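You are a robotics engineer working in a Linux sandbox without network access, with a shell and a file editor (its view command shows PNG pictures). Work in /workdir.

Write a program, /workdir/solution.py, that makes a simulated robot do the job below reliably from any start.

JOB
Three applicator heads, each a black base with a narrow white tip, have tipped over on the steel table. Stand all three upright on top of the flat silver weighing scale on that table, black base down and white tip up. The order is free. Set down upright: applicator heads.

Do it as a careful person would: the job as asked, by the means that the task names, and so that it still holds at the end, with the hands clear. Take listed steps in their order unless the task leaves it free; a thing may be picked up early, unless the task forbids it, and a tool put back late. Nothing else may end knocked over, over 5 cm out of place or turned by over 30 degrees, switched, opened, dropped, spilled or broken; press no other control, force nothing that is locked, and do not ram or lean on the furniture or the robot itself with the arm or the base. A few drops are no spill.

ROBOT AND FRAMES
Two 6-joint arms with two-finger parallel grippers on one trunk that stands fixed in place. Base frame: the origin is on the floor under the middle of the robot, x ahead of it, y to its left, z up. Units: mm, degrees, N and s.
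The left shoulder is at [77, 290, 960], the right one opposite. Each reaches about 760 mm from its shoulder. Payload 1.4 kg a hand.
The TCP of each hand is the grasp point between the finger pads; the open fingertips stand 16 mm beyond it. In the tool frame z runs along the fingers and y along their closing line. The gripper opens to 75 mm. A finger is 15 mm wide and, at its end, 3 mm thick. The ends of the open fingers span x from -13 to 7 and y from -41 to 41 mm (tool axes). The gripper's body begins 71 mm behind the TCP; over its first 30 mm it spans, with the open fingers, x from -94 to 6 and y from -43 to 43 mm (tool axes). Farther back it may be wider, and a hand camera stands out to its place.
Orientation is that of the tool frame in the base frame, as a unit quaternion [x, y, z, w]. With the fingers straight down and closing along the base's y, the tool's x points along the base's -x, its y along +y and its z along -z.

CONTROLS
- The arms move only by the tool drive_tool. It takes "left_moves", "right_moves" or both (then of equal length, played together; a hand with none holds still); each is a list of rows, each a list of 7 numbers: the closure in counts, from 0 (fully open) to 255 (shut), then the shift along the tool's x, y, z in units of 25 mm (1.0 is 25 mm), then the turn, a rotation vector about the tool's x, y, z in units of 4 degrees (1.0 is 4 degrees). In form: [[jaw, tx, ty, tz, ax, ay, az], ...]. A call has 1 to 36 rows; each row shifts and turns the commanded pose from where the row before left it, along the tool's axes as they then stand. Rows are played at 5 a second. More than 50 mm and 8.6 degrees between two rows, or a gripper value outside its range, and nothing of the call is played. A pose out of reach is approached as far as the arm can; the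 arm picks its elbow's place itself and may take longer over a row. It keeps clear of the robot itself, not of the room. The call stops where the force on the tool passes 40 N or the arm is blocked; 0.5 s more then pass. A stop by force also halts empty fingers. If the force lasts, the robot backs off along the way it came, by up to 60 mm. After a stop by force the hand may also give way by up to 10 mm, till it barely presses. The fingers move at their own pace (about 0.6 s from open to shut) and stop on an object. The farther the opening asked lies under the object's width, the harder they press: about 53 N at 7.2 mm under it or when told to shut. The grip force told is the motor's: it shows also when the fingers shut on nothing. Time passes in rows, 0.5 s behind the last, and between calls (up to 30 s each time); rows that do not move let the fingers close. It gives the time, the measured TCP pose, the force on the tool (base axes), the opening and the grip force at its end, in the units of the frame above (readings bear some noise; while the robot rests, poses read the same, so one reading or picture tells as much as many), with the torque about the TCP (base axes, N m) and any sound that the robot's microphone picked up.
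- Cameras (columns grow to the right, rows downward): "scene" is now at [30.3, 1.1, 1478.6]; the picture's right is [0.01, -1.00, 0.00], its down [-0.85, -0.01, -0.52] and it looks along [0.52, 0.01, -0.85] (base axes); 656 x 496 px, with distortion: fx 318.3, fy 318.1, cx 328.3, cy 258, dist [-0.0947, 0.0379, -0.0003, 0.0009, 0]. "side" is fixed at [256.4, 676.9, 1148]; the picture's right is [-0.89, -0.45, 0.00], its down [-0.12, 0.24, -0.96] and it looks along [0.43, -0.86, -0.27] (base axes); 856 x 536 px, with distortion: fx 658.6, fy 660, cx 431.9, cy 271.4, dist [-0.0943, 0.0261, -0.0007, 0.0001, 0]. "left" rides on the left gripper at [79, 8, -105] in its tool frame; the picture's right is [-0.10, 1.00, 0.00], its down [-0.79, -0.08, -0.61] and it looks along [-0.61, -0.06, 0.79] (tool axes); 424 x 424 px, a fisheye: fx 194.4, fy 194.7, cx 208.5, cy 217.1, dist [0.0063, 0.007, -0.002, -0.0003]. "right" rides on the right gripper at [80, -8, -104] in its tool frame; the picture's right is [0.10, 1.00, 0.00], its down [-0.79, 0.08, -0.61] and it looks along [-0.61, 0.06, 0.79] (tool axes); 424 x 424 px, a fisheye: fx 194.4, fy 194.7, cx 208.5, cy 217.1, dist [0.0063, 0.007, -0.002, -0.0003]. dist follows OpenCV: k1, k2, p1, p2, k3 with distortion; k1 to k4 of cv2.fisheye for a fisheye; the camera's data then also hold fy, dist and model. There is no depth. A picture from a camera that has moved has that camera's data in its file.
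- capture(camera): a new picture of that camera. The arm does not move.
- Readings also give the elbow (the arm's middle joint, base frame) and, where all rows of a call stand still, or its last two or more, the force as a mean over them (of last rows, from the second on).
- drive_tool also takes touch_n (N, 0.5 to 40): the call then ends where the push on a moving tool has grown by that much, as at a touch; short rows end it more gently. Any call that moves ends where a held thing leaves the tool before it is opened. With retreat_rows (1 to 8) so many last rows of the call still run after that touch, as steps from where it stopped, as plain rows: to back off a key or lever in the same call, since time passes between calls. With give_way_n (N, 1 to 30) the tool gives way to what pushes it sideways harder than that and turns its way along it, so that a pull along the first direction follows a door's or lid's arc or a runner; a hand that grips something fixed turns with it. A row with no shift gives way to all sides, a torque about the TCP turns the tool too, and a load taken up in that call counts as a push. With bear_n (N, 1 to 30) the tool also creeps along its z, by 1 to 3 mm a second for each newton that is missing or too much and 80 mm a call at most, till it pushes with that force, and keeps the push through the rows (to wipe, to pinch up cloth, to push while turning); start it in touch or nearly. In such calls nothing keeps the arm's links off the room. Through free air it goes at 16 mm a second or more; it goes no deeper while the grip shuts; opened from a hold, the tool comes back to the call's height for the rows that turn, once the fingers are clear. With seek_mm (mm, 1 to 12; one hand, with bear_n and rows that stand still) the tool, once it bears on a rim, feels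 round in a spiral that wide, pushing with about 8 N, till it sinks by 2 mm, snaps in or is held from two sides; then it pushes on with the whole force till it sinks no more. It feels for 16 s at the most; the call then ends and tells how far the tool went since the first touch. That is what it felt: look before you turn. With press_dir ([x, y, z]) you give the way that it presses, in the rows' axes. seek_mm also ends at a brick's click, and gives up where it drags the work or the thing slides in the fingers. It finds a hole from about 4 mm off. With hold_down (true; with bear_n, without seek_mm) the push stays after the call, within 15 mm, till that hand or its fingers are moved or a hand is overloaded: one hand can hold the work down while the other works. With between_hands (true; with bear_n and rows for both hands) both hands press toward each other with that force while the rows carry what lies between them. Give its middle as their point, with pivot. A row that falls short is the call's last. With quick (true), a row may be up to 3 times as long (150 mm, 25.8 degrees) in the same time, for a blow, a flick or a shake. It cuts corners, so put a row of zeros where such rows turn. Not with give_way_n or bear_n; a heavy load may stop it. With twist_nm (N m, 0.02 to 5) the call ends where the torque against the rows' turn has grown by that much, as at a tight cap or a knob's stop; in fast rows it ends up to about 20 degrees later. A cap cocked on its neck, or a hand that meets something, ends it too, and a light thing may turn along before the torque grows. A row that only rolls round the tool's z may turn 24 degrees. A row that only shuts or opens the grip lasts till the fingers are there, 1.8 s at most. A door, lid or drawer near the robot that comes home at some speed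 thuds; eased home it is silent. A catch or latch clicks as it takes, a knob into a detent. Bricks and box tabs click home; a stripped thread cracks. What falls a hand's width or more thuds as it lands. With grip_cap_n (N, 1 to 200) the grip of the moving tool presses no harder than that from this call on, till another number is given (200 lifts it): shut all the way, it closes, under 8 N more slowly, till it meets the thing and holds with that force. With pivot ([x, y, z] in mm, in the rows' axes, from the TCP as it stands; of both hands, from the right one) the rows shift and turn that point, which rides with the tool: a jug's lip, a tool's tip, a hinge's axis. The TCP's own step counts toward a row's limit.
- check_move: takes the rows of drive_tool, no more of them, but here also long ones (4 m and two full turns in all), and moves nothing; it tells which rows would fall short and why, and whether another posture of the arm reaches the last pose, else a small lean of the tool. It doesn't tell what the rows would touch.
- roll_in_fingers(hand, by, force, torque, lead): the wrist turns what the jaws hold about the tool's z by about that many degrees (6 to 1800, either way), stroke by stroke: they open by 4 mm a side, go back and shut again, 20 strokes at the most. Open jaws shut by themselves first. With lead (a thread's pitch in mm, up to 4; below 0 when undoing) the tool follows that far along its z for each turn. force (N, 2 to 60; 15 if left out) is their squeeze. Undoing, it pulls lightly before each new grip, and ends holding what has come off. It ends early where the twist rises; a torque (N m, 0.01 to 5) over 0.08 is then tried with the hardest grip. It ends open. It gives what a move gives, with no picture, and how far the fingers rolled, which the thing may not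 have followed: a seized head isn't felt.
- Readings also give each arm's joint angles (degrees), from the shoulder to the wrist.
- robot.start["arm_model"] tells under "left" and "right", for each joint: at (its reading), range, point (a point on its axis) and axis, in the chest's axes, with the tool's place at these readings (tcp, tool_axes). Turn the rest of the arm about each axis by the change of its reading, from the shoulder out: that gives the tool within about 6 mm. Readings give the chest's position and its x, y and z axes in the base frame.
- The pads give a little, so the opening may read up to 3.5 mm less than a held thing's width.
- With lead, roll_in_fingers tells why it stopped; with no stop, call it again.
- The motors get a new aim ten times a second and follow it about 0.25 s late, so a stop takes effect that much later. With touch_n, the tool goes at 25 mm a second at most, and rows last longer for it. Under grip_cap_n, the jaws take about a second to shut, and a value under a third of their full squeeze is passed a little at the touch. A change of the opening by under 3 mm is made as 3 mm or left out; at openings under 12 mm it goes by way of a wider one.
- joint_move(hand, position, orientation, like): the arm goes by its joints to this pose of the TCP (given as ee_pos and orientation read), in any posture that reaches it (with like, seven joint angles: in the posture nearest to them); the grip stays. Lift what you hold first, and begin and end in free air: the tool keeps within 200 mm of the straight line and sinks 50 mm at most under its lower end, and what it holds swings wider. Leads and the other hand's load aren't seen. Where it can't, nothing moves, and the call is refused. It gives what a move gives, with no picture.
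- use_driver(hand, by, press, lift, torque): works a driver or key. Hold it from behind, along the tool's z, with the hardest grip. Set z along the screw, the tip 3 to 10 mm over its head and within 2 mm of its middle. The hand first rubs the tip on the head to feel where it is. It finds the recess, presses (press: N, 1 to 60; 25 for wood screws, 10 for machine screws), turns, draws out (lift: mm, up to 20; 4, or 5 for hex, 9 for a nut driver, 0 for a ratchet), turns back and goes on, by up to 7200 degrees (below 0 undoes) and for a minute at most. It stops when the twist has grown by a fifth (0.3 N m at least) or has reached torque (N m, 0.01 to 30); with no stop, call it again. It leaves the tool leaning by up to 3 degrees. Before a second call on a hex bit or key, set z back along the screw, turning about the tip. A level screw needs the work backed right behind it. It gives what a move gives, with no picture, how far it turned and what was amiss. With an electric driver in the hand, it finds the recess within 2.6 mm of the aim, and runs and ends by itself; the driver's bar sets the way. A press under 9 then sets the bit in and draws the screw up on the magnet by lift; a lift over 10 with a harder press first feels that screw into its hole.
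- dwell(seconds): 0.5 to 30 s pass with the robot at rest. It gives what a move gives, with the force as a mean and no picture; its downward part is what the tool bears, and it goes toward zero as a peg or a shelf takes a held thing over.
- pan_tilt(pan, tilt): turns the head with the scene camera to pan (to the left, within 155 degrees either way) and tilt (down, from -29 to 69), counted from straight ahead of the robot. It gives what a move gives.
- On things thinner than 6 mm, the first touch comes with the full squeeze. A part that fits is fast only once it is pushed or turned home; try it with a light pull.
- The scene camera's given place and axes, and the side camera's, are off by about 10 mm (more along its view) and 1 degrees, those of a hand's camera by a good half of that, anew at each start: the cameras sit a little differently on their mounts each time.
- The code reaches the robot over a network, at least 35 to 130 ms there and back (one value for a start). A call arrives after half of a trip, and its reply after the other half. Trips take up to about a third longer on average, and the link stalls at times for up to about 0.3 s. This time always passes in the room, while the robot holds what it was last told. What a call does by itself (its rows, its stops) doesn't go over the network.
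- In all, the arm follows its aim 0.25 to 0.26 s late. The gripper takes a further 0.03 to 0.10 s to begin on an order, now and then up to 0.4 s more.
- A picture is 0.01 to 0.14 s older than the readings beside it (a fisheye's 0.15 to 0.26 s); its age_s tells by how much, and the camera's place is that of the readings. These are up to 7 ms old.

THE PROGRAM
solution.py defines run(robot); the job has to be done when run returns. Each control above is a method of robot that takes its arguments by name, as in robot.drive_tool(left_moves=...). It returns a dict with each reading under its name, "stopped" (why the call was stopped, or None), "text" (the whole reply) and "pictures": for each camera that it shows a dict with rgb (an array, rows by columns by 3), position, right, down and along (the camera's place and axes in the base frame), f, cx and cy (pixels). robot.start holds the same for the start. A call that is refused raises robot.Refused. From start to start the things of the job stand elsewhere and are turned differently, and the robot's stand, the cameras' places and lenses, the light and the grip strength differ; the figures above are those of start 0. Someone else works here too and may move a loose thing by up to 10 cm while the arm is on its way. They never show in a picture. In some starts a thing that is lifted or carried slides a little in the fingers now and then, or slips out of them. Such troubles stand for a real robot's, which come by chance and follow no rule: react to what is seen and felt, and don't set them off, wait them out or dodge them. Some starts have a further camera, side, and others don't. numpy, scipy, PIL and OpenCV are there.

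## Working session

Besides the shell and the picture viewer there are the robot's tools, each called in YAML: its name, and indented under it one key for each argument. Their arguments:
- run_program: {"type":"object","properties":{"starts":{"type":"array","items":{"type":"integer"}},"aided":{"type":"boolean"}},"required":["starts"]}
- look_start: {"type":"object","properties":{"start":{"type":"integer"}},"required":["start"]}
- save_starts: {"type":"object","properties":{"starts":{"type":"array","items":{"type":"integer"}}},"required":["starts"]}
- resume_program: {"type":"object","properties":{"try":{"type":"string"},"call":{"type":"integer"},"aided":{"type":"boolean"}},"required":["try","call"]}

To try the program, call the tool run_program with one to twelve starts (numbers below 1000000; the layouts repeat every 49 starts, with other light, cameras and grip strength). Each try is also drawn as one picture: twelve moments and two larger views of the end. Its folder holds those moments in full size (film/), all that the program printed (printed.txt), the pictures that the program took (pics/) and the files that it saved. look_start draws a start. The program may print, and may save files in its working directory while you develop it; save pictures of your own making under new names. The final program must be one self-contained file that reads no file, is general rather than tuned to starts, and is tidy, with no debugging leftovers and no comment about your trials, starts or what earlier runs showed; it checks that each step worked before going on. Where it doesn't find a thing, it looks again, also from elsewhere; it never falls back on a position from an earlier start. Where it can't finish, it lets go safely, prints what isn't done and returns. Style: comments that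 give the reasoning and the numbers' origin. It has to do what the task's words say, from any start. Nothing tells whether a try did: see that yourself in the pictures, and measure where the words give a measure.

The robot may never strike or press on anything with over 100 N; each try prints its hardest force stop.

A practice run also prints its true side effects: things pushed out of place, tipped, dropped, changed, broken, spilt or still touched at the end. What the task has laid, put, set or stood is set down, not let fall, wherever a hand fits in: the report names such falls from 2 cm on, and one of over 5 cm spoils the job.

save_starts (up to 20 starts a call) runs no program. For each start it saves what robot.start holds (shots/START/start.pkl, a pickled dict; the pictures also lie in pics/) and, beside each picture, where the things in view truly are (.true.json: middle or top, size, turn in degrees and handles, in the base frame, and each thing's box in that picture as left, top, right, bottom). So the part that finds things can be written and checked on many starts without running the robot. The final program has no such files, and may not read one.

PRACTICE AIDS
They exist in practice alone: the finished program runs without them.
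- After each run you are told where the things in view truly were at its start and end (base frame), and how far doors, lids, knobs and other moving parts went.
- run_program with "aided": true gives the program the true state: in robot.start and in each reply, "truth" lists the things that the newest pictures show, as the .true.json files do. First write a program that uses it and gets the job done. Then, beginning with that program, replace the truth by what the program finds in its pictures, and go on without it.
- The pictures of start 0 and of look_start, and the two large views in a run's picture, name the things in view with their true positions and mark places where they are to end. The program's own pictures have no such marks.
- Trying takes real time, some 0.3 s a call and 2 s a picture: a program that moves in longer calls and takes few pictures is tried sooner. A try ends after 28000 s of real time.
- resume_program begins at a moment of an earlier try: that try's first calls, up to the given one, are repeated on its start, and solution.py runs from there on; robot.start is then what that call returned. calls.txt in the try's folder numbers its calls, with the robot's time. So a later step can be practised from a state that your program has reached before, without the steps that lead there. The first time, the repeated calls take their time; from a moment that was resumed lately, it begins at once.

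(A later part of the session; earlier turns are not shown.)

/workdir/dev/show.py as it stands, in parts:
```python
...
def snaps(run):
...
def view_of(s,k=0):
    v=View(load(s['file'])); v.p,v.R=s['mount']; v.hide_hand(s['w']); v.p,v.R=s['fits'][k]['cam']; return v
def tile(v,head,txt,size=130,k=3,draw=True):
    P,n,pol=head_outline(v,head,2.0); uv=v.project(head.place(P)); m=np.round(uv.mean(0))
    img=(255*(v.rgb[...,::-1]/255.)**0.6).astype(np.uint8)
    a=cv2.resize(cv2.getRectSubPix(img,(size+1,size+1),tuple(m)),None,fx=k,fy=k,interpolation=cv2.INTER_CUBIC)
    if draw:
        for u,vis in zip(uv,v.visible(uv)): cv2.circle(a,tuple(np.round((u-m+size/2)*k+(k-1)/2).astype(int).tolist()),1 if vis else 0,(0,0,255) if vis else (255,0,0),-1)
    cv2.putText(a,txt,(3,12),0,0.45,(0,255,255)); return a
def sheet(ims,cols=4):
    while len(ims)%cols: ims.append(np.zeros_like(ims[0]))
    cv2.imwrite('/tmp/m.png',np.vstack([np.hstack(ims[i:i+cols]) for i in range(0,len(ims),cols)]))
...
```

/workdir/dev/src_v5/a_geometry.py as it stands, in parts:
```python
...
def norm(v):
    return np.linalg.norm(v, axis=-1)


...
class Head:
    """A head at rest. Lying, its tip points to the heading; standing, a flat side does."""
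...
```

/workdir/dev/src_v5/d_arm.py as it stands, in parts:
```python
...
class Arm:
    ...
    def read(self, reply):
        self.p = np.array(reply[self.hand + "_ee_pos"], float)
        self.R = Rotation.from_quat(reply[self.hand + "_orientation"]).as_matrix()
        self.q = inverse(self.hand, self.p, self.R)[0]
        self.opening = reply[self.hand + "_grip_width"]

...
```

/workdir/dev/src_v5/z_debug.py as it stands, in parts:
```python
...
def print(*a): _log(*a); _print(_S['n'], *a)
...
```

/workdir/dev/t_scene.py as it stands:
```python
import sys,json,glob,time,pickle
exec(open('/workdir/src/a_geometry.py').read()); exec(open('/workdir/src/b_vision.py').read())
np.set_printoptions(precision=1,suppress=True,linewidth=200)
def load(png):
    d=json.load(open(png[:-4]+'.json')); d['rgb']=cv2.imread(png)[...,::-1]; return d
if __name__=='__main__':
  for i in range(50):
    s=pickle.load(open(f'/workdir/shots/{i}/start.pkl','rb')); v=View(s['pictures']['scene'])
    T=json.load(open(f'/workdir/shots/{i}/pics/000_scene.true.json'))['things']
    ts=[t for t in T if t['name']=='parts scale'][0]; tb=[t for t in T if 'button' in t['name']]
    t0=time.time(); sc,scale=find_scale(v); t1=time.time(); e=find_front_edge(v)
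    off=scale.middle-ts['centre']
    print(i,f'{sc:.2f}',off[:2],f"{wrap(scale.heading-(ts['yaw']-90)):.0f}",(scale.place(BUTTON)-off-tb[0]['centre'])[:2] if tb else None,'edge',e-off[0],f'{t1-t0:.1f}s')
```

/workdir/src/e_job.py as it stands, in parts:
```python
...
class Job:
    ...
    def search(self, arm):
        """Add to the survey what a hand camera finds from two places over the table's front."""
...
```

run_program:
  starts: [262147,409070,217645,70246,118903,191919,300074,50022,50043,401803]

```text
start 262147: the program ran to its end; ended at 531 s after 293 calls; force stops 0; side effects: none; picture: runs/029_start262147/film.png
truly, at the start (base frame, mm): applicator head middle [600.0, -82.0, 807.0], turned 0.0 degrees; parts scale middle [604.0, 69.0, 809.0], turned 84.0 degrees; applicator head middle [630.0, 238.0, 807.0], turned 0.0 degrees; applicator head middle [700.0, -82.0, 807.0], turned 0.0 degrees; parts scale tare button middle [695.0, 115.0, 819.0], slid to -0.0 (shut 0.0, open 2.0)
truly, at the end (base frame, mm): applicator head middle [552.0, 42.0, 840.0], turned 125.0 degrees; parts scale middle [604.0, 69.0, 809.0], turned 84.0 degrees; applicator head middle [546.0, 116.0, 840.0], turned 67.0 degrees; applicator head middle [613.0, 47.0, 840.0], turned 110.0 degrees; empty tray middle [706.0, -430.0, 807.0], turned -90.0 degrees
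truly, parts that move: parts scale tare button slides from 0 (shut) to 2 (open) mm: -0 at the start, -0 to -0 on the way, -0 at the end; spray bottle trigger turns from 0 (shut) to 20 (open) degrees: -0 at the start, -0 to -0 on the way, -0 at the end; inspection lamp switch slides from 0 (shut) to 2 (open) mm: -0 at the start, -0 to -0 on the way, -0 at the end
45 Setback: emulated slip.
62 Setback: the head is not where it was.
73 Setback: the head is not where it was.
82 Setback: the head is not where it was.
91 Setback: the head is not where it was.
293 All three heads stand upright on the scale.

start 409070: the program ran to its end; ended at 462 s after 253 calls; force stops 0; side effects: none; picture: runs/029_start409070/film.png
truly, at the start (base frame, mm): applicator head middle [600.0, -182.0, 807.0], turned 0.0 degrees; parts scale middle [666.0, -29.0, 809.0], turned 180.0 degrees; applicator head middle [630.0, 138.0, 807.0], turned 0.0 degrees; applicator head middle [700.0, -182.0, 807.0], turned 0.0 degrees; parts scale tare button middle [611.0, 57.0, 819.0], slid to -0.0 (shut 0.0, open 2.0)
truly, at the end (base frame, mm): applicator head middle [635.0, -33.0, 840.0], turned -91.0 degrees; parts scale middle [607.0, -12.0, 809.0], turned -179.0 degrees; applicator head middle [598.0, 25.0, 840.0], turned 75.0 degrees; applicator head middle [578.0, -65.0, 840.0], turned 116.0 degrees
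truly, parts that move: parts scale tare button slides from 0 (shut) to 2 (open) mm: -0 at the start, -0 to -0 on the way, -0 at the end; spray bottle trigger turns from 0 (shut) to 20 (open) degrees: -0 at the start, -0 to -0 on the way, -0 at the end
45 Setback: emulated slip.
253 All three heads stand upright on the scale.

start 217645: the program ran to its end; ended at 462 s after 250 calls; force stops 0; side effects: none; picture: runs/029_start217645/film.png
truly, at the start (base frame, mm): applicator head middle [600.0, -132.0, 807.0], turned 0.0 degrees; parts scale middle [587.0, 22.0, 809.0], turned 106.0 degrees; applicator head middle [630.0, 188.0, 807.0], turned 0.0 degrees; applicator head middle [700.0, -132.0, 807.0], turned 0.0 degrees; parts scale tare button middle [654.0, 99.0, 819.0], slid to -0.0 (shut 0.0, open 2.0)
truly, at the end (base frame, mm): applicator head middle [590.0, 33.0, 840.0], turned 92.0 degrees; parts scale middle [587.0, 22.0, 809.0], turned 106.0 degrees; applicator head middle [522.0, 37.0, 840.0], turned 59.0 degrees; applicator head middle [557.0, -21.0, 840.0], turned 117.0 degrees; empty tray middle [706.0, -480.0, 807.0], turned -90.0 degrees
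truly, parts that move: parts scale tare button slides from 0 (shut) to 2 (open) mm: -0 at the start, -0 to -0 on the way, -0 at the end; spray bottle trigger turns from 0 (shut) to 20 (open) degrees: -0 at the start, -0 to -0 on the way, -0 at the end; inspection lamp switch slides from 0 (shut) to 2 (open) mm: -0 at the start, -0 to -0 on the way, -0 at the end
45 Setback: emulated slip.
250 All three heads stand upright on the scale.

start 70246: the program ran to its end; ended at 588 s after 312 calls; force stops 0; side effects: none; picture: runs/029_start70246/film.png
truly, at the start (base frame, mm): applicator head middle [600.0, -132.0, 807.0], turned 0.0 degrees; parts scale middle [591.0, 42.0, 809.0], turned 101.0 degrees; applicator head middle [630.0, 188.0, 807.0], turned 0.0 degrees; applicator head middle [700.0, -132.0, 807.0], turned 0.0 degrees
truly, at the end (base frame, mm): applicator head middle [542.0, -16.0, 840.0], turned 122.0 degrees; parts scale middle [591.0, 42.0, 809.0], turned 101.0 degrees; applicator head middle [540.0, 55.0, 840.0], turned 63.0 degrees; applicator head middle [595.0, 13.0, 840.0], turned 112.0 degrees; empty tray middle [706.0, -480.0, 807.0], turned -90.0 degrees
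truly, parts that move: parts scale tare button slides from 0 (shut) to 2 (open) mm: -0 at the start, -0 to -0 on the way, -0 at the end; spray bottle trigger turns from 0 (shut) to 20 (open) degrees: -0 at the start, -0 to -0 on the way, -0 at the end; inspection lamp switch slides from 0 (shut) to 2 (open) mm: -0 at the start, -0 to -0 on the way, -0 at the end
45 Setback: emulated slip.
214 Setback: the hand camera does not find the head.
312 All three heads stand upright on the scale.

start 118903: the program ran to its end; ended at 512 s after 269 calls; force stops 0; side effects: none; picture: runs/029_start118903/film.png
truly, at the start (base frame, mm): applicator head middle [600.0, -132.0, 807.0], turned 0.0 degrees; parts scale middle [591.0, 42.0, 809.0], turned 101.0 degrees; applicator head middle [630.0, 188.0, 807.0], turned 0.0 degrees; applicator head middle [700.0, -132.0, 807.0], turned 0.0 degrees
truly, at the end (base frame, mm): applicator head middle [535.0, 69.0, 840.0], turned 115.0 degrees; parts scale middle [591.0, 42.0, 809.0], turned 101.0 degrees; applicator head middle [585.0, 70.0, 840.0], turned 68.0 degrees; applicator head middle [546.0, 1.0, 840.0], turned 126.0 degrees; empty tray middle [706.0, -480.0, 807.0], turned -90.0 degrees
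truly, parts that move: parts scale tare button slides from 0 (shut) to 2 (open) mm: -0 at the start, -0 to -0 on the way, -0 at the end; spray bottle trigger turns from 0 (shut) to 20 (open) degrees: -0 at the start, -0 to -0 on the way, -0 at the end; inspection lamp switch slides from 0 (shut) to 2 (open) mm: -0 at the start, -0 to -0 on the way, -0 at the end
45 Setback: emulated slip.
269 All three heads stand upright on the scale.

start 191919: the program ran to its end; ended at 505 s after 284 calls; force stops 0; side effects: none; picture: runs/029_start191919/film.png
truly, at the start (base frame, mm): applicator head middle [600.0, -132.0, 807.0], turned 0.0 degrees; parts scale middle [623.0, 23.0, 809.0], turned -4.0 degrees; applicator head middle [630.0, 188.0, 807.0], turned 0.0 degrees; applicator head middle [700.0, -132.0, 807.0], turned 0.0 degrees; parts scale tare button middle [672.0, -67.0, 819.0], slid to -0.0 (shut 0.0, open 2.0)
truly, at the end (base frame, mm): applicator head middle [650.0, -6.0, 840.0], turned 102.0 degrees; parts scale middle [623.0, 23.0, 809.0], turned -4.0 degrees; applicator head middle [593.0, 62.0, 840.0], turned 78.0 degrees; applicator head middle [591.0, -24.0, 840.0], turned 102.0 degrees; empty tray middle [706.0, -480.0, 807.0], turned -90.0 degrees
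truly, parts that move: parts scale tare button slides from 0 (shut) to 2 (open) mm: -0 at the start, -0 to -0 on the way, -0 at the end; spray bottle trigger turns from 0 (shut) to 20 (open) degrees: -0 at the start, -0 to -0 on the way, -0 at the end; inspection lamp switch slides from 0 (shut) to 2 (open) mm: -0 at the start, -0 to -0 on the way, -0 at the end
45 Setback: emulated slip.
61 Setback: the head is not where it was.
83 Setback: the head is not where it was.
284 All three heads stand upright on the scale.

start 300074: the program ran to its end; ended at 604 s after 320 calls; force stops 0; side effects: none; picture: runs/029_start300074/film.png
truly, at the start (base frame, mm): applicator head middle [650.0, -182.0, 807.0], turned 0.0 degrees; parts scale middle [632.0, -28.0, 809.0], turned -104.0 degrees; applicator head middle [680.0, 138.0, 807.0], turned 0.0 degrees; applicator head middle [750.0, -182.0, 807.0], turned 0.0 degrees; parts scale tare button middle [535.0, -61.0, 819.0], slid to -0.0 (shut 0.0, open 2.0)
truly, at the end (base frame, mm): applicator head middle [624.0, -58.0, 840.0], turned 111.0 degrees; parts scale middle [632.0, -28.0, 809.0], turned -104.0 degrees; applicator head middle [593.0, 22.0, 840.0], turned 65.0 degrees; applicator head middle [653.0, -5.0, 840.0], turned 81.0 degrees
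truly, parts that move: parts scale tare button slides from 0 (shut) to 2 (open) mm: -0 at the start, -0 to -0 on the way, -0 at the end; spray bottle trigger turns from 0 (shut) to 20 (open) degrees: -0 at the start, -0 to -0 on the way, -0 at the end
46 Setback: emulated slip.
82 Setback: the hand camera does not find the head.
88 Setback: the hand camera does not find the head.
94 Setback: the hand camera does not find the head.
103 Setback: the head is not where it was.
320 All three heads stand upright on the scale.

start 50022: the program ran to its end; ended at 762 s after 432 calls; force stops 0; side effects: scale tare was pressed out of turn; picture: runs/029_start50022/film.png
truly, at the start (base frame, mm): applicator head middle [650.0, -82.0, 807.0], turned 0.0 degrees; parts scale middle [632.0, 75.0, 809.0], turned -6.0 degrees; applicator head middle [680.0, 238.0, 807.0], turned 0.0 degrees; applicator head middle [750.0, -82.0, 807.0], turned 0.0 degrees; parts scale tare button middle [678.0, -16.0, 819.0], slid to -0.0 (shut 0.0, open 2.0)
truly, at the end (base frame, mm): applicator head middle [667.0, 57.0, 840.0], turned 128.0 degrees; parts scale middle [716.0, 76.0, 809.0], turned -8.0 degrees; applicator head middle [693.0, 146.0, 840.0], turned 83.0 degrees; applicator head middle [645.0, -6.0, 840.0], turned 116.0 degrees
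truly, parts that move: parts scale tare button slides from 0 (shut) to 2 (open) mm: -0 at the start, -0 to 2 on the way, -0 at the end; spray bottle trigger turns from 0 (shut) to 20 (open) degrees: -0 at the start, -0 to -0 on the way, -0 at the end; inspection lamp switch slides from 0 (shut) to 2 (open) mm: -0 at the start, -0 to -0 on the way, -0 at the end
81 Setback: emulated slip.
101 Setback: the right arm stopped: stopped in row 13 (right hand): the arm was blocked (hand on something outside); the commanded pose is now the measured one.
432 All three heads stand upright on the scale.

start 50043: the program ran to its end; ended at 522 s after 273 calls; force stops 0; side effects: none; picture: runs/029_start50043/film.png
truly, at the start (base frame, mm): applicator head middle [650.0, -82.0, 807.0], turned 0.0 degrees; parts scale middle [661.0, 99.0, 809.0], turned 98.0 degrees; applicator head middle [680.0, 238.0, 807.0], turned 0.0 degrees; applicator head middle [750.0, -82.0, 807.0], turned 0.0 degrees
truly, at the end (base frame, mm): applicator head middle [642.0, 124.0, 840.0], turned -70.0 degrees; parts scale middle [661.0, 99.0, 809.0], turned 98.0 degrees; applicator head middle [594.0, 133.0, 840.0], turned 68.0 degrees; applicator head middle [610.0, 67.0, 840.0], turned 122.0 degrees
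truly, parts that move: parts scale tare button slides from 0 (shut) to 2 (open) mm: -0 at the start, -0 to -0 on the way, -0 at the end; spray bottle trigger turns from 0 (shut) to 20 (open) degrees: -0 at the start, -0 to -0 on the way, -0 at the end; inspection lamp switch slides from 0 (shut) to 2 (open) mm: -0 at the start, -0 to -0 on the way, -0 at the end
87 Setback: emulated slip.
273 All three heads stand upright on the scale.

start 401803: the program ran to its end; ended at 417 s after 224 calls; force stops 0; side effects: none; picture: runs/029_start401803/film.png
truly, at the start (base frame, mm): applicator head middle [600.0, -132.0, 807.0], turned 0.0 degrees; parts scale middle [594.0, 3.0, 809.0], turned 91.0 degrees; applicator head middle [630.0, 188.0, 807.0], turned 0.0 degrees; applicator head middle [700.0, -132.0, 807.0], turned 0.0 degrees
truly, at the end (base frame, mm): applicator head middle [618.0, 22.0, 840.0], turned 120.0 degrees; parts scale middle [594.0, 3.0, 809.0], turned 91.0 degrees; applicator head middle [532.0, 32.0, 840.0], turned 61.0 degrees; applicator head middle [574.0, -23.0, 840.0], turned 119.0 degrees; empty tray middle [706.0, -480.0, 807.0], turned -90.0 degrees
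truly, parts that move: parts scale tare button slides from 0 (shut) to 2 (open) mm: -0 at the start, -0 to -0 on the way, -0 at the end; spray bottle trigger turns from 0 (shut) to 20 (open) degrees: -0 at the start, -0 to -0 on the way, -0 at the end; inspection lamp switch slides from 0 (shut) to 2 (open) mm: -0 at the start, -0 to -0 on the way, -0 at the end
47 Setback: emulated slip.
56 Setback: the head has been moved.
224 All three heads stand upright on the scale.
```

```bash
cd /workdir; awk -F'[][]' '{split($2,a," "); if (a[1]>=76 && a[1]<=112) print}' runs/029_start50022/log.txt | cut -c1-200; grep -E "scale \(\)" runs/029_start50022/log.txt | head -8; sed -n 95,106p runs/029_start50022/calls.txt | cut -c1-250; ls runs/029_start50022/pics | grep png | sed -n '30,48p' | tr '\n' ' '
```

```text
[ 76   143]    fit 0.85 [ 575.7 -155.7  809.7] h127 d [ 1.5 -4.   7.7] lean [3.2 0.1] 
[ 76   143]   in place, miss [ 1.8 -4.1  0.1]
[ 77   147]    grip 0 -> 31.1
[ 78   149]      err [-2.1 -2.3 -8.6] [-0.   1.5 -0.1] at [ 580.2 -158.   844.7] D487 w31.1 F [ 0.7  1.3 -1.7]
[ 79   149]    scale (6,) 0.77 [619.   43.6] -97
[ 79   149]    scale (130,) 0.77 [619.   43.6] -97
[ 79   149]   spot [651.4  54.8 810.5] az1 tilt63 of 66 inset70
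[ 80   154] HOOK slip at -13 [614.2 -51.5 853.8]
[ 81   156]    grip 43 -> 43.0
[ 81   156] Setback: emulated slip.
[ 83   162]      err [ 0.   0.1 -0.4] [-0.3  0.2  0.1] at [614.4 -49.1 902.2] D507 w0.0 F [-6.6 -6.1 -1.2]
[ 84   167]      err [ 3.8 -3.3  6.3] [-0.8 -1.3 -0.1] at [ 303.8 -433.3  976.3] D332 w0.0 F [ 2.4 -0.9  0.4]
[ 85   167]    scale () 0.92 [619.2  45.6] -95
[ 85   167] SURVEY edge 528.0 ['[668.4 206.  800. ] h-87', '[ 736.5 -110.4  800. ] h-88', '[631.3 -82.2 800. ] h46'] 
[ 86   174]      err [-5.2  0.2 -5.2] [-0.4  0.7 -0.3] at [ 590.1 -136.5  867.3] D477 w0.0 F [-7.7 -2.1 -0.1]
[ 87   174]    fit 0.83 [649.2 -50.  800.1] h33 d [-1.1  1.7  7.6] lean [4.6 1.1] 
[ 87   174]    fit 0.76 [679.4 -36.3 771.4] h-2 SIDE d [ 29.1  15.4 -21.2] lean [ 6.9 -0.3] 
[ 87   174]    fit 0.44 [643.  -33.9 793.9] h0 STANDING d [-7.3 17.8  1.4] lean [ 1.  -1.4] 
[ 88   174]    scale (6,) 0.92 [619.2  45.6] -96
[ 88   174]    scale (130,) 0.92 [619.2  45.6] -96
[ 88   174]   inspected right [649.2 -50.  800.1] h33 offset [17.8 32.1  0.1]
[ 88   174] DRAG right o0 tilt42 cost0 [-55.3 -35.9  -0. ]
[ 89   180]      err [ 0.6 -0.6 -1.9] [ 0.2 -0.3  0.1] at [643.3 -54.8 873.1] D458 w0.0 F [0.4 0.  1.7]
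[ 90   180]    fit 0.40 [647.4 -45.1 802.4] h29 d [-1.8  5.   2.3] lean [2.5 0.1] 
[ 90   180]    fit 0.60 [639.6  -4.6 750.2] h26 SIDE d [ -9.6  45.4 -50. ] lean [ 8.8 -0.4] 
[ 91   184]      err [15.2 -0.7 36.7] [ 0.6 -4.9 -1.1] at [647.8  -8.6 838.8] D471 w0.0 F [-7.1 -4.6  5.9]
[ 92   184]    fit 0.63 [646.4  -9.4 733.1] h11 SIDE d [  6.8  -4.8 -17.1] lean [ 4.3 -0.7] 
[ 93   187]      err [25.3 18.3 52.6] [ 4.3 -8.9  1. ] at [664.2   7.4 837.6] D493 w0.0 F [-5.3 -3.1  8.1]
[ 94   187]    fit 0.57 [647.1 -25.7 742.8] h15 SIDE d [  0.7 -16.2   9.7] lean [5.2 0.9] 
[ 95   190]      err [16.4 22.5 44.9] [ 3.4 -6.4  1.9] at [656.1  -5.1 839.6] D481 w0.0 F [3.  6.2 3.4]
[ 96   190]    fit 0.59 [651.9 -22.  739.8] h11 SIDE d [ 4.8  3.7 -3.1] lean [2.1 0.2] 
[ 97   193]    SOUND ['heard: click']
[ 97   193]      err [13.9 19.8 45.7] [ 4.4 -5.4  1.4] at [658.3  -3.7 837.4] D491 w0.0 F [-6.   0.4 10.5]
[ 98   193]    fit 0.63 [652.7 -21.7 734.6] h19 SIDE d [ 0.7  0.3 -5.2] lean [6.3 0.2] 
[ 99   196]      err [26.4 24.7 49.6] [ 5.  -9.3  1.7] at [671.8   0.4 836.1] D481 w0.0 F [-5.  -0.2  7.5]
[100   196]    fit 0.58 [637.4 -20.5 739.5] h14 SIDE d [-15.3   1.3   4.9] lean [ 9.6 -1.5] 
[101   200]    STOP stopped in row 13 (right hand): the arm was blocked (hand on something outside); the commanded pose is now the measured one
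[101   200]    SOUND ['heard: click']
[101   200] Setback: the right arm stopped: stopped in row 13 (right hand): the arm was blocked (hand on something outside); the commanded pose is now the measured one.
[103   204]      err [-17.7 -12.5 -47.6] [-4.1  6.3  0.1] at [639.7 -12.  844.3] D478 w0.0 F [ 1.   0.7 -1.9]
[104   210]      err [-12.   -0.6  -0.4] [ 0.7  3.3 -2.4] at [ 288.  -430.6  969.6] D333 w0.0 F [ 2.  -0.8  0.4]
[105   210]    scale () 0.96 [619.2  45.6] -95
[105   210] SURVEY edge 528.0 ['[668.3 206.  800. ] h-86', '[ 736.7 -110.5  800. ] h-87', '[621.6 -86.2 800. ] h78'] 
[106   217]      err [ -4.3   0.5 -23.4] [-0.   2.9 -0.2] at [ 580.2 -138.5  856.7] D494 w0.0 F [-7.7 -2.8 -0.8]
[107   217]    fit 0.93 [638.3 -52.4 797.3] h77 d [-1.1  1.6 -2.8] lean [-0.4  0.7] 
[107   217]    fit 0.58 [638.7 -52.8 789.5] h83 SIDE d [ -0.7   1.3 -10.7] lean [-6.5  0.5] 
[107   217]    fit 0.58 [640.  -63.5 797.2] h53 STANDING d [ 0.5 -9.5 -2.9] lean [-2.6 -0.2] 
[108   217]    scale (6,) 0.96 [619.2  45.6] -95
[108   217]    scale (130,) 0.96 [619.2  45.6] -95
[108   217]   inspected right [638.3 -52.4 797.3] h77 offset [16.7 33.8 -2.7]
[108   217] DRAG right o0 tilt42 cost0 [-45.6 -49.2  -0. ]
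[109   222]      err [-20.7  -6.8 -24.6] [-1.1  5.8  0.5] at [616.1 -58.  847.6] D457 w0.0 F [ 5.8  0.9 -0.8]
[110   222]    fit 0.87 [638.9 -53.2 800.2] h72 d [ 0.6 -0.7  2.9] lean [1.8 0. ] 
[110   222]    fit 0.87 [639.3 -52.8 794.4] h71 SIDE d [ 1.  -0.4 -2.9] lean [-0.7  0.2] 
[111   224]      err [ -9.9  -2.8 -13.7] [0.2 3.2 0.3] at [627.6 -54.7 833.4] D453 w0.0 F [-5.7 -2.9  2.5]
[112   224]    fit 0.82 [637.2 -52.9 800.7] h70 d [-1.8  0.3  0.5] lean [ 2.9 -0.3] 
[  4     8]    scale () 0.96 [619.3  44.3] -96
[ 16    37]    scale () 0.96 [619.2  45.6] -95
[ 42    81]    scale () 0.96 [619.2  45.6] -95
[ 66   125]    scale () 0.96 [619.2  45.6] -95
[ 85   167]    scale () 0.92 [619.2  45.6] -95
[105   210]    scale () 0.96 [619.2  45.6] -95
[121   242]    scale () 0.96 [701.   45.8] -99
[123   245]    scale () 0.97 [708.6  45.4] -98
95 190.2 s drive_tool
96 190.3 s capture
97 193.0 s drive_tool
98 193.1 s capture
99 195.9 s drive_tool
100 196.0 s capture
101 199.8 s drive_tool
102 201.0 s drive_tool
103 203.6 s drive_tool
104 209.8 s drive_tool
105 209.9 s capture
106 216.7 s drive_tool
098_scene.png 105_scene.png 107_right.png 108_scene.png 110_right.png 113_right.png 115_right.png 117_right.png 119_right.png 122_right.png 128_scene.png 130_right.png 131_scene.png 133_right.png 135_right.png 139_right.png 146_scene.png 148_scene.png 150_right.png 
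```

```bash
cd /workdir; cat > dev/corr.py <<'E'
import re,sys,glob
import numpy as np
np.set_printoptions(precision=1,suppress=True)
V=lambda s: np.array(s.split(),float)
rows=[];errs=[]
for f in sorted(glob.glob('runs/0[12][0-9]_start*/log.txt')):
    n=int(f[5:8])
    if n not in (16,17,18,19,22,23,25,26,27): continue
    L=open(f).read().split('\n'); h=None; cur=None
    for i,l in enumerate(L):
        m=re.search(r'inspected \w+ \[(.*?)\]',l)
        if m: h=V(m[1])
        if re.search(r'\] (STAND|FETCH|DRAG)',l): cur=[]; kind=l[12:17]
        m=re.search(r'\[ *(\d+) .*fit (\S+) \[(.*?)\]',l)
        if m and cur is not None and 'SIDE' not in l: cur.append((float(m[2]),V(m[3])-h))
        if 'in place' in l and cur:
            rows.append((f[5:-8],l[1:4],kind,cur)); cur=None
        if 'Setback' in l: cur=None
        m=re.search(r'err \[(.*?)\]',l)
        if m: errs.append((np.linalg.norm(V(m[1])),f[5:-8],l[:90]))
D=np.array([[max(np.linalg.norm(d[:2]) for s,d in c),min(d[2] for s,d in c),max(d[2] for s,d in c),min(s for s,d in c),c[0][0]] for *_,c in rows])
print(len(D)); print(np.percentile(D,[0,1,5,50,95,99,100],axis=0).round(2).tolist())
for r,d in zip(rows,D):
    if d[0]>17 or d[1]<-14 or d[2]>19 or d[4]<0.7: print(r[:3],' '.join(f'{s:.2f}{x}' for s,x in r[3]))
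errs.sort(reverse=True)
for e in errs[:12]: print(round(e[0],1),e[1:])
E
python3 dev/corr.py
```

```text
618
[[1.44, -15.7, -12.3, 0.55, 0.56], [2.16, -8.47, -6.37, 0.61, 0.74], [2.86, -5.23, -3.2, 0.7, 0.81], [7.36, 1.9, 3.2, 0.81, 0.92], [13.58, 9.91, 12.2, 0.92, 0.97], [17.49, 13.38, 16.0, 0.95, 0.98], [28.81, 17.2, 27.2, 0.99, 0.99]]
('016_start50043', ' 76', 'DRAG ') 0.69[-0.7 -7.1 -1.3] 0.89[ -0.2 -11.4   0.6]
('018_start177147', ' 62', 'FETCH') 0.62[ -8.4 -11.9  19.1] 0.61[ -6.3 -12.   17.2] 0.62[-10.  -13.5  19.9]
('019_start177147', ' 83', 'FETCH') 0.68[ -2.2 -18.4   8.8] 0.56[ -3.1 -17.9   9.9] 0.58[ -4.3 -16.4  10.7] 0.61[ -6.1 -16.6  12.1] 0.59[ -8.  -17.4  13.6]
('022_start300028', '111', 'DRAG ') 0.68[-11.5   7.   -4.7] 0.65[-9.3 12.8 -4.8] 0.72[-9.3 10.9 -3.2]
('022_start300028', '187', 'STAND') 0.86[-10.4  14.4  -4.8] 0.79[-8.2 18.4 -5.6] 0.77[-8.1 18.4 -7.3] 0.70[-7.2 19.9 -9.7]
('022_start300039', ' 16', 'FETCH') 0.86[ 9.4 -4.2  6. ] 0.85[14.4 -2.9  4.7] 0.71[19.6  0.1  4.8] 0.72[23.8  0.8  8.6]
('022_start300039', '152', 'STAND') 0.91[13.7  0.4 10.7] 0.78[28.3  5.4 27.2] 0.87[11.2  2.1 12.3] 0.81[11.7  0.  12.5] 0.77[10.4  0.2 12. ]
('023_start401803', '112', 'FETCH') 0.61[-7.8 -2.3  0.9] 0.77[-5.5 -5.1  2.9] 0.84[-5.5 -5.9  3.6]
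('023_start403624', '170', 'STAND') 0.88[-15.1   7.4 -15.7] 0.74[-15.9  14.4 -14.8] 0.74[-15.2  14.7 -12.3] 0.73[-15.9  15.7 -15.1]
('023_start407256', ' 65', 'STAND') 0.92[-13.1   2.7  -3.5] 0.91[-15.2   2.2  -1.2] 0.86[-17.5   0.6   5. ]
('023_start407256', '135', 'STAND') 0.94[-14.1   1.9  -4.9] 0.91[-17.1   0.7   0.9] 0.94[-17.6  -1.1  -1.5] 0.94[-17.9  -1.9  -1. ]
('023_start410884', '185', 'STAND') 0.94[-16.7   4.9  -7.5] 0.97[-16.8   3.6  -3.2] 0.92[-17.2   2.2  -3.7]
('027_start118903', '159', 'FETCH') 0.56[ 1.8  2.8 -2.4] 0.56[ 0.9  3.5 -1.1] 0.55[ 1.4  5.6 -2.8]
75.2 ('017_start71353', '[ 91   169]      err [74.9  4.6  4.1] [  1.1 -17.9   0.2] at [ 604.4 -217.   894.1] D511 w')
37.3 ('018_start149993', '[141   272]      err [37.1 -3.3 -0.8] [-1.  -8.5 -0.3] at [564.4 252.2 893.9] D498 w51.0 F')
33.9 ('018_start248832', '[191   371]      err [ 32.4 -10.    1.3] [ -3.7 -10.1  -0.4] at [569.7 176.1 890.3] D512 w')
32.1 ('023_start410884', '[173   328]      err [31.2 -4.5 -6.3] [-0.9 -6.5  0.1] at [565.8 251.7 888.4] D503 w50.6 F')
25.6 ('023_start407256', '[ 93   174]      err [13.7  2.4 21.5] [ 1.5 -4.  -0.4] at [ 570.7 -133.6  843.7] D305 w0.4')
25.6 ('025_start300074', '[169   327]      err [24.2  2.   8.1] [ 0.8 -9.9 -0. ] at [602.7 325.4 904.2] D511 w50.8 F')
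23.2 ('025_start300074', '[156   309]      err [23.2  0.1 -1. ] [ 0.5 -5.8  0. ] at [591.6 313.6 851.3] D511 w30.8 F')
22.9 ('018_start248832', '[ 70   141]      err [11.1  3.7 19.7] [ 1.7 -3.5 -0.2] at [573.2 -97.1 829. ] D324 w0.0 F ')
22.7 ('018_start262147', '[ 68   127]      err [11.7  3.3 19.2] [ 1.8 -3.5 -0.5] at [571.4 -92.1 834.9] D324 w0.0 F ')
22.5 ('022_start248832', '[ 67   126]      err [11.5  2.9 19.1] [ 1.8 -3.8 -0.3] at [576.4 -97.9 828. ] D326 w0.0 F ')
22.4 ('025_start409070', '[292   635]      err [ 4.2  6.7 21. ] [ 2.6 -2.4  0.8] at [539.9 226.2 824.1] D482 w0.0 F ')
21.9 ('025_start409070', '[344   769]      err [ 4.6  6.2 20.5] [ 2.2 -2.4  0.2] at [538.4 210.8 824.8] D469 w0.0 F ')
```

```bash
cd /workdir/dev; python3 - <<'E'
from show import *
ims=[]
for run,ns in (('029_start50022',(87,90)),('029_start262147',(58,61,70,73)),('029_start191919',(61,83)),('029_start300074',(82,103))):
    S=snaps(run)
    for n in ns:
        n=min(S,key=lambda k:abs(k-n)); s=S[n]; f=s['fits'][0]
        ims.append(tile(view_of(s,0),Head(*f['head']),f"{run[-6:]} {n} {f['score']:.2f}",size=130))
sheet(ims)
E
cd ..; for s in 262147 191919 300074; do echo == $s; grep -v -E " err |scale \(|grip |spot " runs/029_start$s/log.txt | awk '/HOOK/{f=1} f' | grep -v -E "fit .*(STANDING)" | cut -c1-150 | head -34; done
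```

```text
== 262147
[ 44    79] HOOK slip at -11 [551.3  -2.7 860.2]
[ 45    80] Setback: emulated slip.
[ 49    91] SURVEY edge 502.0 ['[649.3 221.7 800. ] h-87', '[ 719.3 -102.3  800. ] h-87', '[595.7 -46.8 800. ] h-124'] 
[ 51    98]    fit 0.82 [573.2 -20.6 813.2] h-114 d [-11.9  -0.6  12.8] lean [12.3  1.3] 
[ 51    98]    fit 0.64 [562.9 -31.5 830.9] h35 SIDE d [-22.2 -11.6  30.5] lean [ 3.3 -1. ] 
[ 52    98]   inspected right [573.2 -20.6 813.2] h-114 offset [-22.6  26.2  13.2]
[ 52    98] DRAG right o0 tilt42 cost0 [-51.8 -28.2  -0. ]
[ 54   104]    fit 0.58 [580.3 -17.4 807.8] h-131 d [ 7.2  3.2 -5.4] lean [ 4.2 -0.1] 
[ 54   104]    fit 0.60 [554.8 -18.8 831.6] h-129 SIDE d [-18.4   1.8  18.4] lean [-4.  -1.4] 
[ 56   106]    fit 0.62 [580.8 -19.8 808.6] h-131 d [ 0.4 -2.5  0.8] lean [12.4 -0.5] 
[ 59   109]    fit 0.56 [583.6 -24.4 807.1] h-132 d [ 2.8 -4.6 -1.4] lean [12.9 -0.2] 
[ 62   112]    fit 0.50 [584.3 -24.6 806.5] h-139 d [ 0.7 -0.2 -0.7] lean [8.2 0.1] 
[ 62   112] Setback: the head is not where it was.
[ 66   120] SURVEY edge 502.0 ['[649.4 221.6 800. ] h-87', '[ 719.2 -102.3  800. ] h-87', '[596.  -46.6 800. ] h-124'] 
[ 68   127]    fit 0.84 [573.3 -20.6 813.7] h-115 d [-0.2 -0.2  0.5] lean [10.6  1. ] 
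[ 68   127]    fit 0.68 [608.5  17.1 790.9] h7 SIDE d [ 35.   37.5 -22.3] lean [-3.9  0.1] 
[ 69   127]   inspected right [573.3 -20.6 813.7] h-115 offset [-22.8  26.   13.7]
[ 69   127] DRAG right o0 tilt42 cost0 [-51.8 -28.2  -0. ]
[ 71   133]    fit 0.56 [580.3 -17.6 808.2] h-132 d [ 7.   3.  -5.5] lean [ 3.6 -0.1] 
[ 71   133]    fit 0.62 [553.7 -19.2 833.7] h-129 SIDE d [-19.6   1.4  20. ] lean [-4.  -1.4] 
[ 73   135]    fit 0.54 [581.9 -20.5 807.8] h-139 d [ 1.6 -2.9 -0.5] lean [ 7.4 -0.3] 
[ 73   135] Setback: the head is not where it was.
[ 77   144] SURVEY edge 502.0 ['[649.4 221.6 800. ] h-87', '[ 719.2 -102.3  800. ] h-87', '[594.9 -46.4 800. ] h-127'] 
[ 79   150]    fit 0.68 [588.4 -27.2 816.4] h-39 d [16.2 -6.8 16.4] lean [ 3.4 -1.3] 
[ 79   150]    fit 0.76 [599.4 -55.3 782.8] h175 SIDE d [ 27.3 -34.9 -17.2] lean [-2.6 -0. ] 
[ 80   150]   inspected left [599.4 -55.3 782.8] h175 SIDE offset [  4.5  -8.9 -17.2]
[ 80   150] DRAG left o0 tilt42 cost0 [-44.9 -33.4  -0. ]
[ 82   157]    fit 0.52 [581.1 -41.  777.3] h-167 d [-18.3  14.4  -5.6] lean [-0.1 -0.1] 
[ 82   157]    fit 0.50 [581.7 -39.5 763.7] h163 SIDE d [-17.7  15.9 -19.2] lean [-1.8  0.8] 
[ 82   157] Setback: the head is not where it was.
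[ 86   167] SURVEY edge 502.0 ['[649.5 221.7 800. ] h-87', '[ 719.3 -102.3  800. ] h-87', '[595.8 -46.6 800. ] h-124'] 
[ 88   174]    fit 0.76 [598.6 -49.  794.8] h167 d [-1.7  6.6 11.9] lean [-8.  -0.9] 
[ 88   174]    fit 0.73 [596.1 -51.5 787.6] h179 SIDE d [-4.2  4.   4.7] lean [-2.6  0.1] 
[ 89   174]   inspected left [598.6 -49.  794.8] h167 offset [ 2.8 -2.3 -5.2]
== 191919
[ 44    78] HOOK slip at -11 [569.1 -84.  864. ]
[ 45    80] Setback: emulated slip.
[ 49    90] SURVEY edge 476.0 ['[ 693.4 -120.7  800. ] h-86', '[613.8 199.9 800. ] h-87', '[ 575.9 -109.3  800. ] h-37'] 
[ 51    96]    fit 0.73 [ 588.1 -113.8  802.2] h-36 d [-0.5 -1.8  1.3] lean [-2.5  0.6] 
[ 51    96]    fit 0.65 [ 605.5 -103.6  781.6] h-38 SIDE d [ 16.9   8.4 -19.3] lean [-5.9 -0.7] 
[ 52    96]   inspected right [ 588.1 -113.8  802.2] h-36 offset [12.2 -4.5  2.2]
[ 52    96] FETCH right o60 tilt34 cost13 -> [ 538.2 -128.   802.2] h-82
[ 54    99]    fit 0.57 [ 584.1 -110.7  800.7] h-36 d [-4.   3.1 -1.5] lean [-1.   0.7] 
[ 54    99]    fit 0.59 [ 583.5 -110.6  796.4] h-35 SIDE d [-4.6  3.1 -5.9] lean [-0.3 -1.8] 
[ 56   102]    fit 0.57 [ 591.8 -102.   796.9] h-64 d [ 7.6  8.7 -3.8] lean [0.4 0.6] 
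[ 58   104]    fit 0.59 [ 589.8 -108.1  799.9] h-40 d [-2.  -6.1  3. ] lean [-4.3 -0.1] 
[ 61   108]    fit 0.53 [ 585.7 -109.7  800.4] h-39 d [-4.1 -1.6  0.5] lean [-2.1  0.3] 
[ 61   108] Setback: the head is not where it was.
[ 65   116] SURVEY edge 476.0 ['[ 693.5 -120.7  800. ] h-86', '[613.6 199.9 800. ] h-86', '[ 575.8 -109.3  800. ] h-37'] 
[ 67   122]    fit 0.72 [ 588.1 -114.2  801.8] h-36 d [ 0.1 -0.4 -0.4] lean [-2.   0.5] 
[ 67   122]    fit 0.65 [ 608.7 -102.4  778.4] h-38 SIDE d [ 20.6  11.4 -23.9] lean [-5.6 -0.6] 
[ 68   122]   inspected right [ 588.1 -114.2  801.8] h-36 offset [12.3 -4.9  1.8]
[ 68   122] FETCH right o60 tilt34 cost13 -> [ 538.3 -128.   801.8] h-82
[ 70   126]    fit 0.56 [ 584.1 -110.8  801.1] h-37 d [-4.   3.4 -0.8] lean [-1.1  0.8] 
[ 70   126]    fit 0.61 [ 583.2 -111.   797.2] h-35 SIDE d [-5.   3.2 -4.6] lean [ 0.4 -1.7] 
[ 72   128]    fit 0.55 [ 590.  -103.7  798.4] h-63 d [ 5.9  7.1 -2.6] lean [1.9 0.2] 
[ 74   130]    fit 0.67 [ 595.7 -105.5  796. ] h-43 d [ 5.7 -1.8 -2.4] lean [-6.6 -1.1] 
[ 77   135]    fit 0.61 [ 583.6 -110.6  800.9] h-37 d [-12.1  -5.1   4.9] lean [-1.   0.5] 
[ 80   138]    fit 0.58 [ 585.8 -113.2  801.6] h-38 d [ 2.2 -2.7  0.6] lean [-2.4  0.8] 
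[ 83   141]    fit 0.52 [ 587.4 -110.1  799.1] h-38 d [ 1.6  3.1 -2.5] lean [-2.5  0.3] 
[ 83   141] Setback: the head is not where it was.
[ 87   149] SURVEY edge 476.0 ['[ 693.5 -120.7  800. ] h-86', '[613.5 200.  800. ] h-85', '[ 575.9 -109.3  800. ] h-37'] 
[ 89   155]    fit 0.72 [ 587.8 -114.6  802. ] h-36 d [-0.4 -0.5  0.2] lean [-1.7  0.5] 
[ 89   155]    fit 0.66 [612.8 -99.7 775.3] h-39 SIDE d [ 24.6  14.4 -26.6] lean [-5.7 -0.4] 
[ 90   155]   inspected right [ 587.8 -114.6  802. ] h-36 offset [11.9 -5.3  2. ]
[ 90   155] DRAG right o0 tilt42 cost0 [-34.8 -40.5  -0. ]
[ 92   160]    fit 0.88 [ 588.  -113.5  800. ] h-39 d [ 0.3  1.1 -2.1] lean [-1.8  0.2] 
[ 92   160]    fit 0.54 [ 573.4 -115.9  810.8] h-36 SIDE d [-14.3  -1.3   8.7] lean [0.5 1.9] 
[ 94   162]    fit 0.75 [ 587.4 -110.3  799.6] h-38 d [-0.6  3.2 -0.3] lean [-0.5 -0.4] 
== 300074
[ 45    78] HOOK slip at -10 [ 602.5 -104.9  858.5]
[ 46    80] Setback: emulated slip.
[ 50    90] SURVEY edge 538.0 ['[ 748.6 -180.3  800. ] h-87', '[679.4 135.3 800. ] h-88', '[ 621. -126.  800.] h-129'] 
[ 52    96]    fit 0.87 [ 614.7 -122.   812.7] h-124 d [-10.2   1.6   9.3] lean [12.2  1.2] 
[ 52    96]    fit 0.53 [ 615.7 -126.5  806.5] h-129 SIDE d [-9.3 -2.9  3.2] lean [1.6 0.7] 
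[ 53    96]   inspected right [ 614.7 -122.   812.7] h-124 offset [-6.3  4.  12.7]
[ 53    96] DRAG right o0 tilt42 cost0 [-39.6 -43.7  -0. ]
[ 55   101]    fit 0.59 [ 618.4 -122.2  804.7] h-133 d [ 3.7 -0.2 -8. ] lean [ 3.4 -0.4] 
[ 55   101]    fit 0.76 [ 591.  -124.6  833.4] h-127 SIDE d [-23.7  -2.6  20.7] lean [7.1 0.5] 
[ 57   103]    fit 0.80 [ 598.3 -121.4  822.9] h-127 SIDE d [  7.4   3.2 -10.6] lean [ 8.7 -0.6] 
[ 60   106]    fit 0.82 [ 599.3 -122.3  819.4] h-128 SIDE d [ 0.9 -0.9 -3.5] lean [ 9.3 -0.6] 
[ 60   106]   in place, miss [ 1.  -2.5 20.2]
[ 65   118] SURVEY edge 538.0 ['[ 748.6 -180.3  800. ] h-88', '[679.4 135.8 800. ] h-86', '[ 624.3 -128.1  800. ] h-128'] 
[ 67   124]    fit 0.85 [ 619.7 -122.4  813.3] h-126 d [1.7 1.7 0.6] lean [10.8  1. ] 
[ 67   124]    fit 0.62 [ 631.8 -112.4  813.1] h9 SIDE d [13.9 11.7  0.4] lean [-0.8  0.2] 
[ 68   124]   inspected right [ 619.7 -122.4  813.3] h-126 offset [-4.6  5.8 13.3]
[ 68   124] DRAG right o0 tilt42 cost0 [-39.8 -43.6  -0. ]
[ 70   129]    fit 0.61 [ 623.  -122.9  802.3] h-135 d [  3.3  -0.5 -11. ] lean [ 2.7 -0.2] 
[ 70   129]    fit 0.74 [ 594.4 -125.2  833.2] h-128 SIDE d [-25.3  -2.9  19.9] lean [7.3 0.3] 
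[ 72   131]    fit 0.76 [ 597.8 -123.2  826. ] h-128 SIDE d [ 3.4  2.  -7.2] lean [ 8.7 -0.3] 
[ 75   134]    fit 0.75 [ 600.8 -123.7  821.2] h-128 SIDE d [ 3.  -0.5 -4.8] lean [ 9.8 -0.4] 
[ 75   134]   in place, miss [ 2.2 -2.6 20.2]
[ 80   146] SURVEY edge 538.0 ['[ 748.8 -180.3  800. ] h-87', '[679.3 135.3 800. ] h-88', '[ 625.  -127.8  800. ] h-132'] 
[ 82   154]    fit 0.85 [ 712.3 -262.3  777. ] h-60 d [  91.8 -140.3  -23. ] lean [-2.1  0.3] 
[ 82   154]    fit 0.83 [ 675.6 -189.3  805.6] h-31 SIDE d [ 55.2 -67.2   5.6] lean [0.5 0.7] 
[ 82   154] Setback: the hand camera does not find the head.
[ 86   165] SURVEY edge 538.0 ['[679.6 135.6 800. ] h-87', '[ 748.7 -180.2  800. ] h-87', '[ 625.3 -128.1  800. ] h-130'] 
[ 88   173]    fit 0.72 [ 645.6 -162.3  826.4] h-42 d [ 24.9 -40.   26.4] lean [-6.6 -1.7] 
[ 88   173]    fit 0.81 [ 673.3 -186.1  806. ] h-30 SIDE d [ 52.5 -63.8   6. ] lean [0.3 0.9] 
[ 88   173] Setback: the hand camera does not find the head.
[ 92   184] SURVEY edge 538.0 ['[ 748.8 -180.5  800. ] h-87', '[679.4 135.7 800. ] h-87', '[ 625.4 -128.2  800. ] h-130'] 
[ 94   192]    fit 0.74 [ 642.8 -161.5  827.7] h-42 d [ 22.  -39.   27.7] lean [-6.6 -1.6] 
[ 94   192]    fit 0.83 [ 676.8 -192.3  805.2] h-30 SIDE d [ 56.  -69.8   5.2] lean [-0.   0.8] 
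[ 94   192] Setback: the hand camera does not find the head.
```

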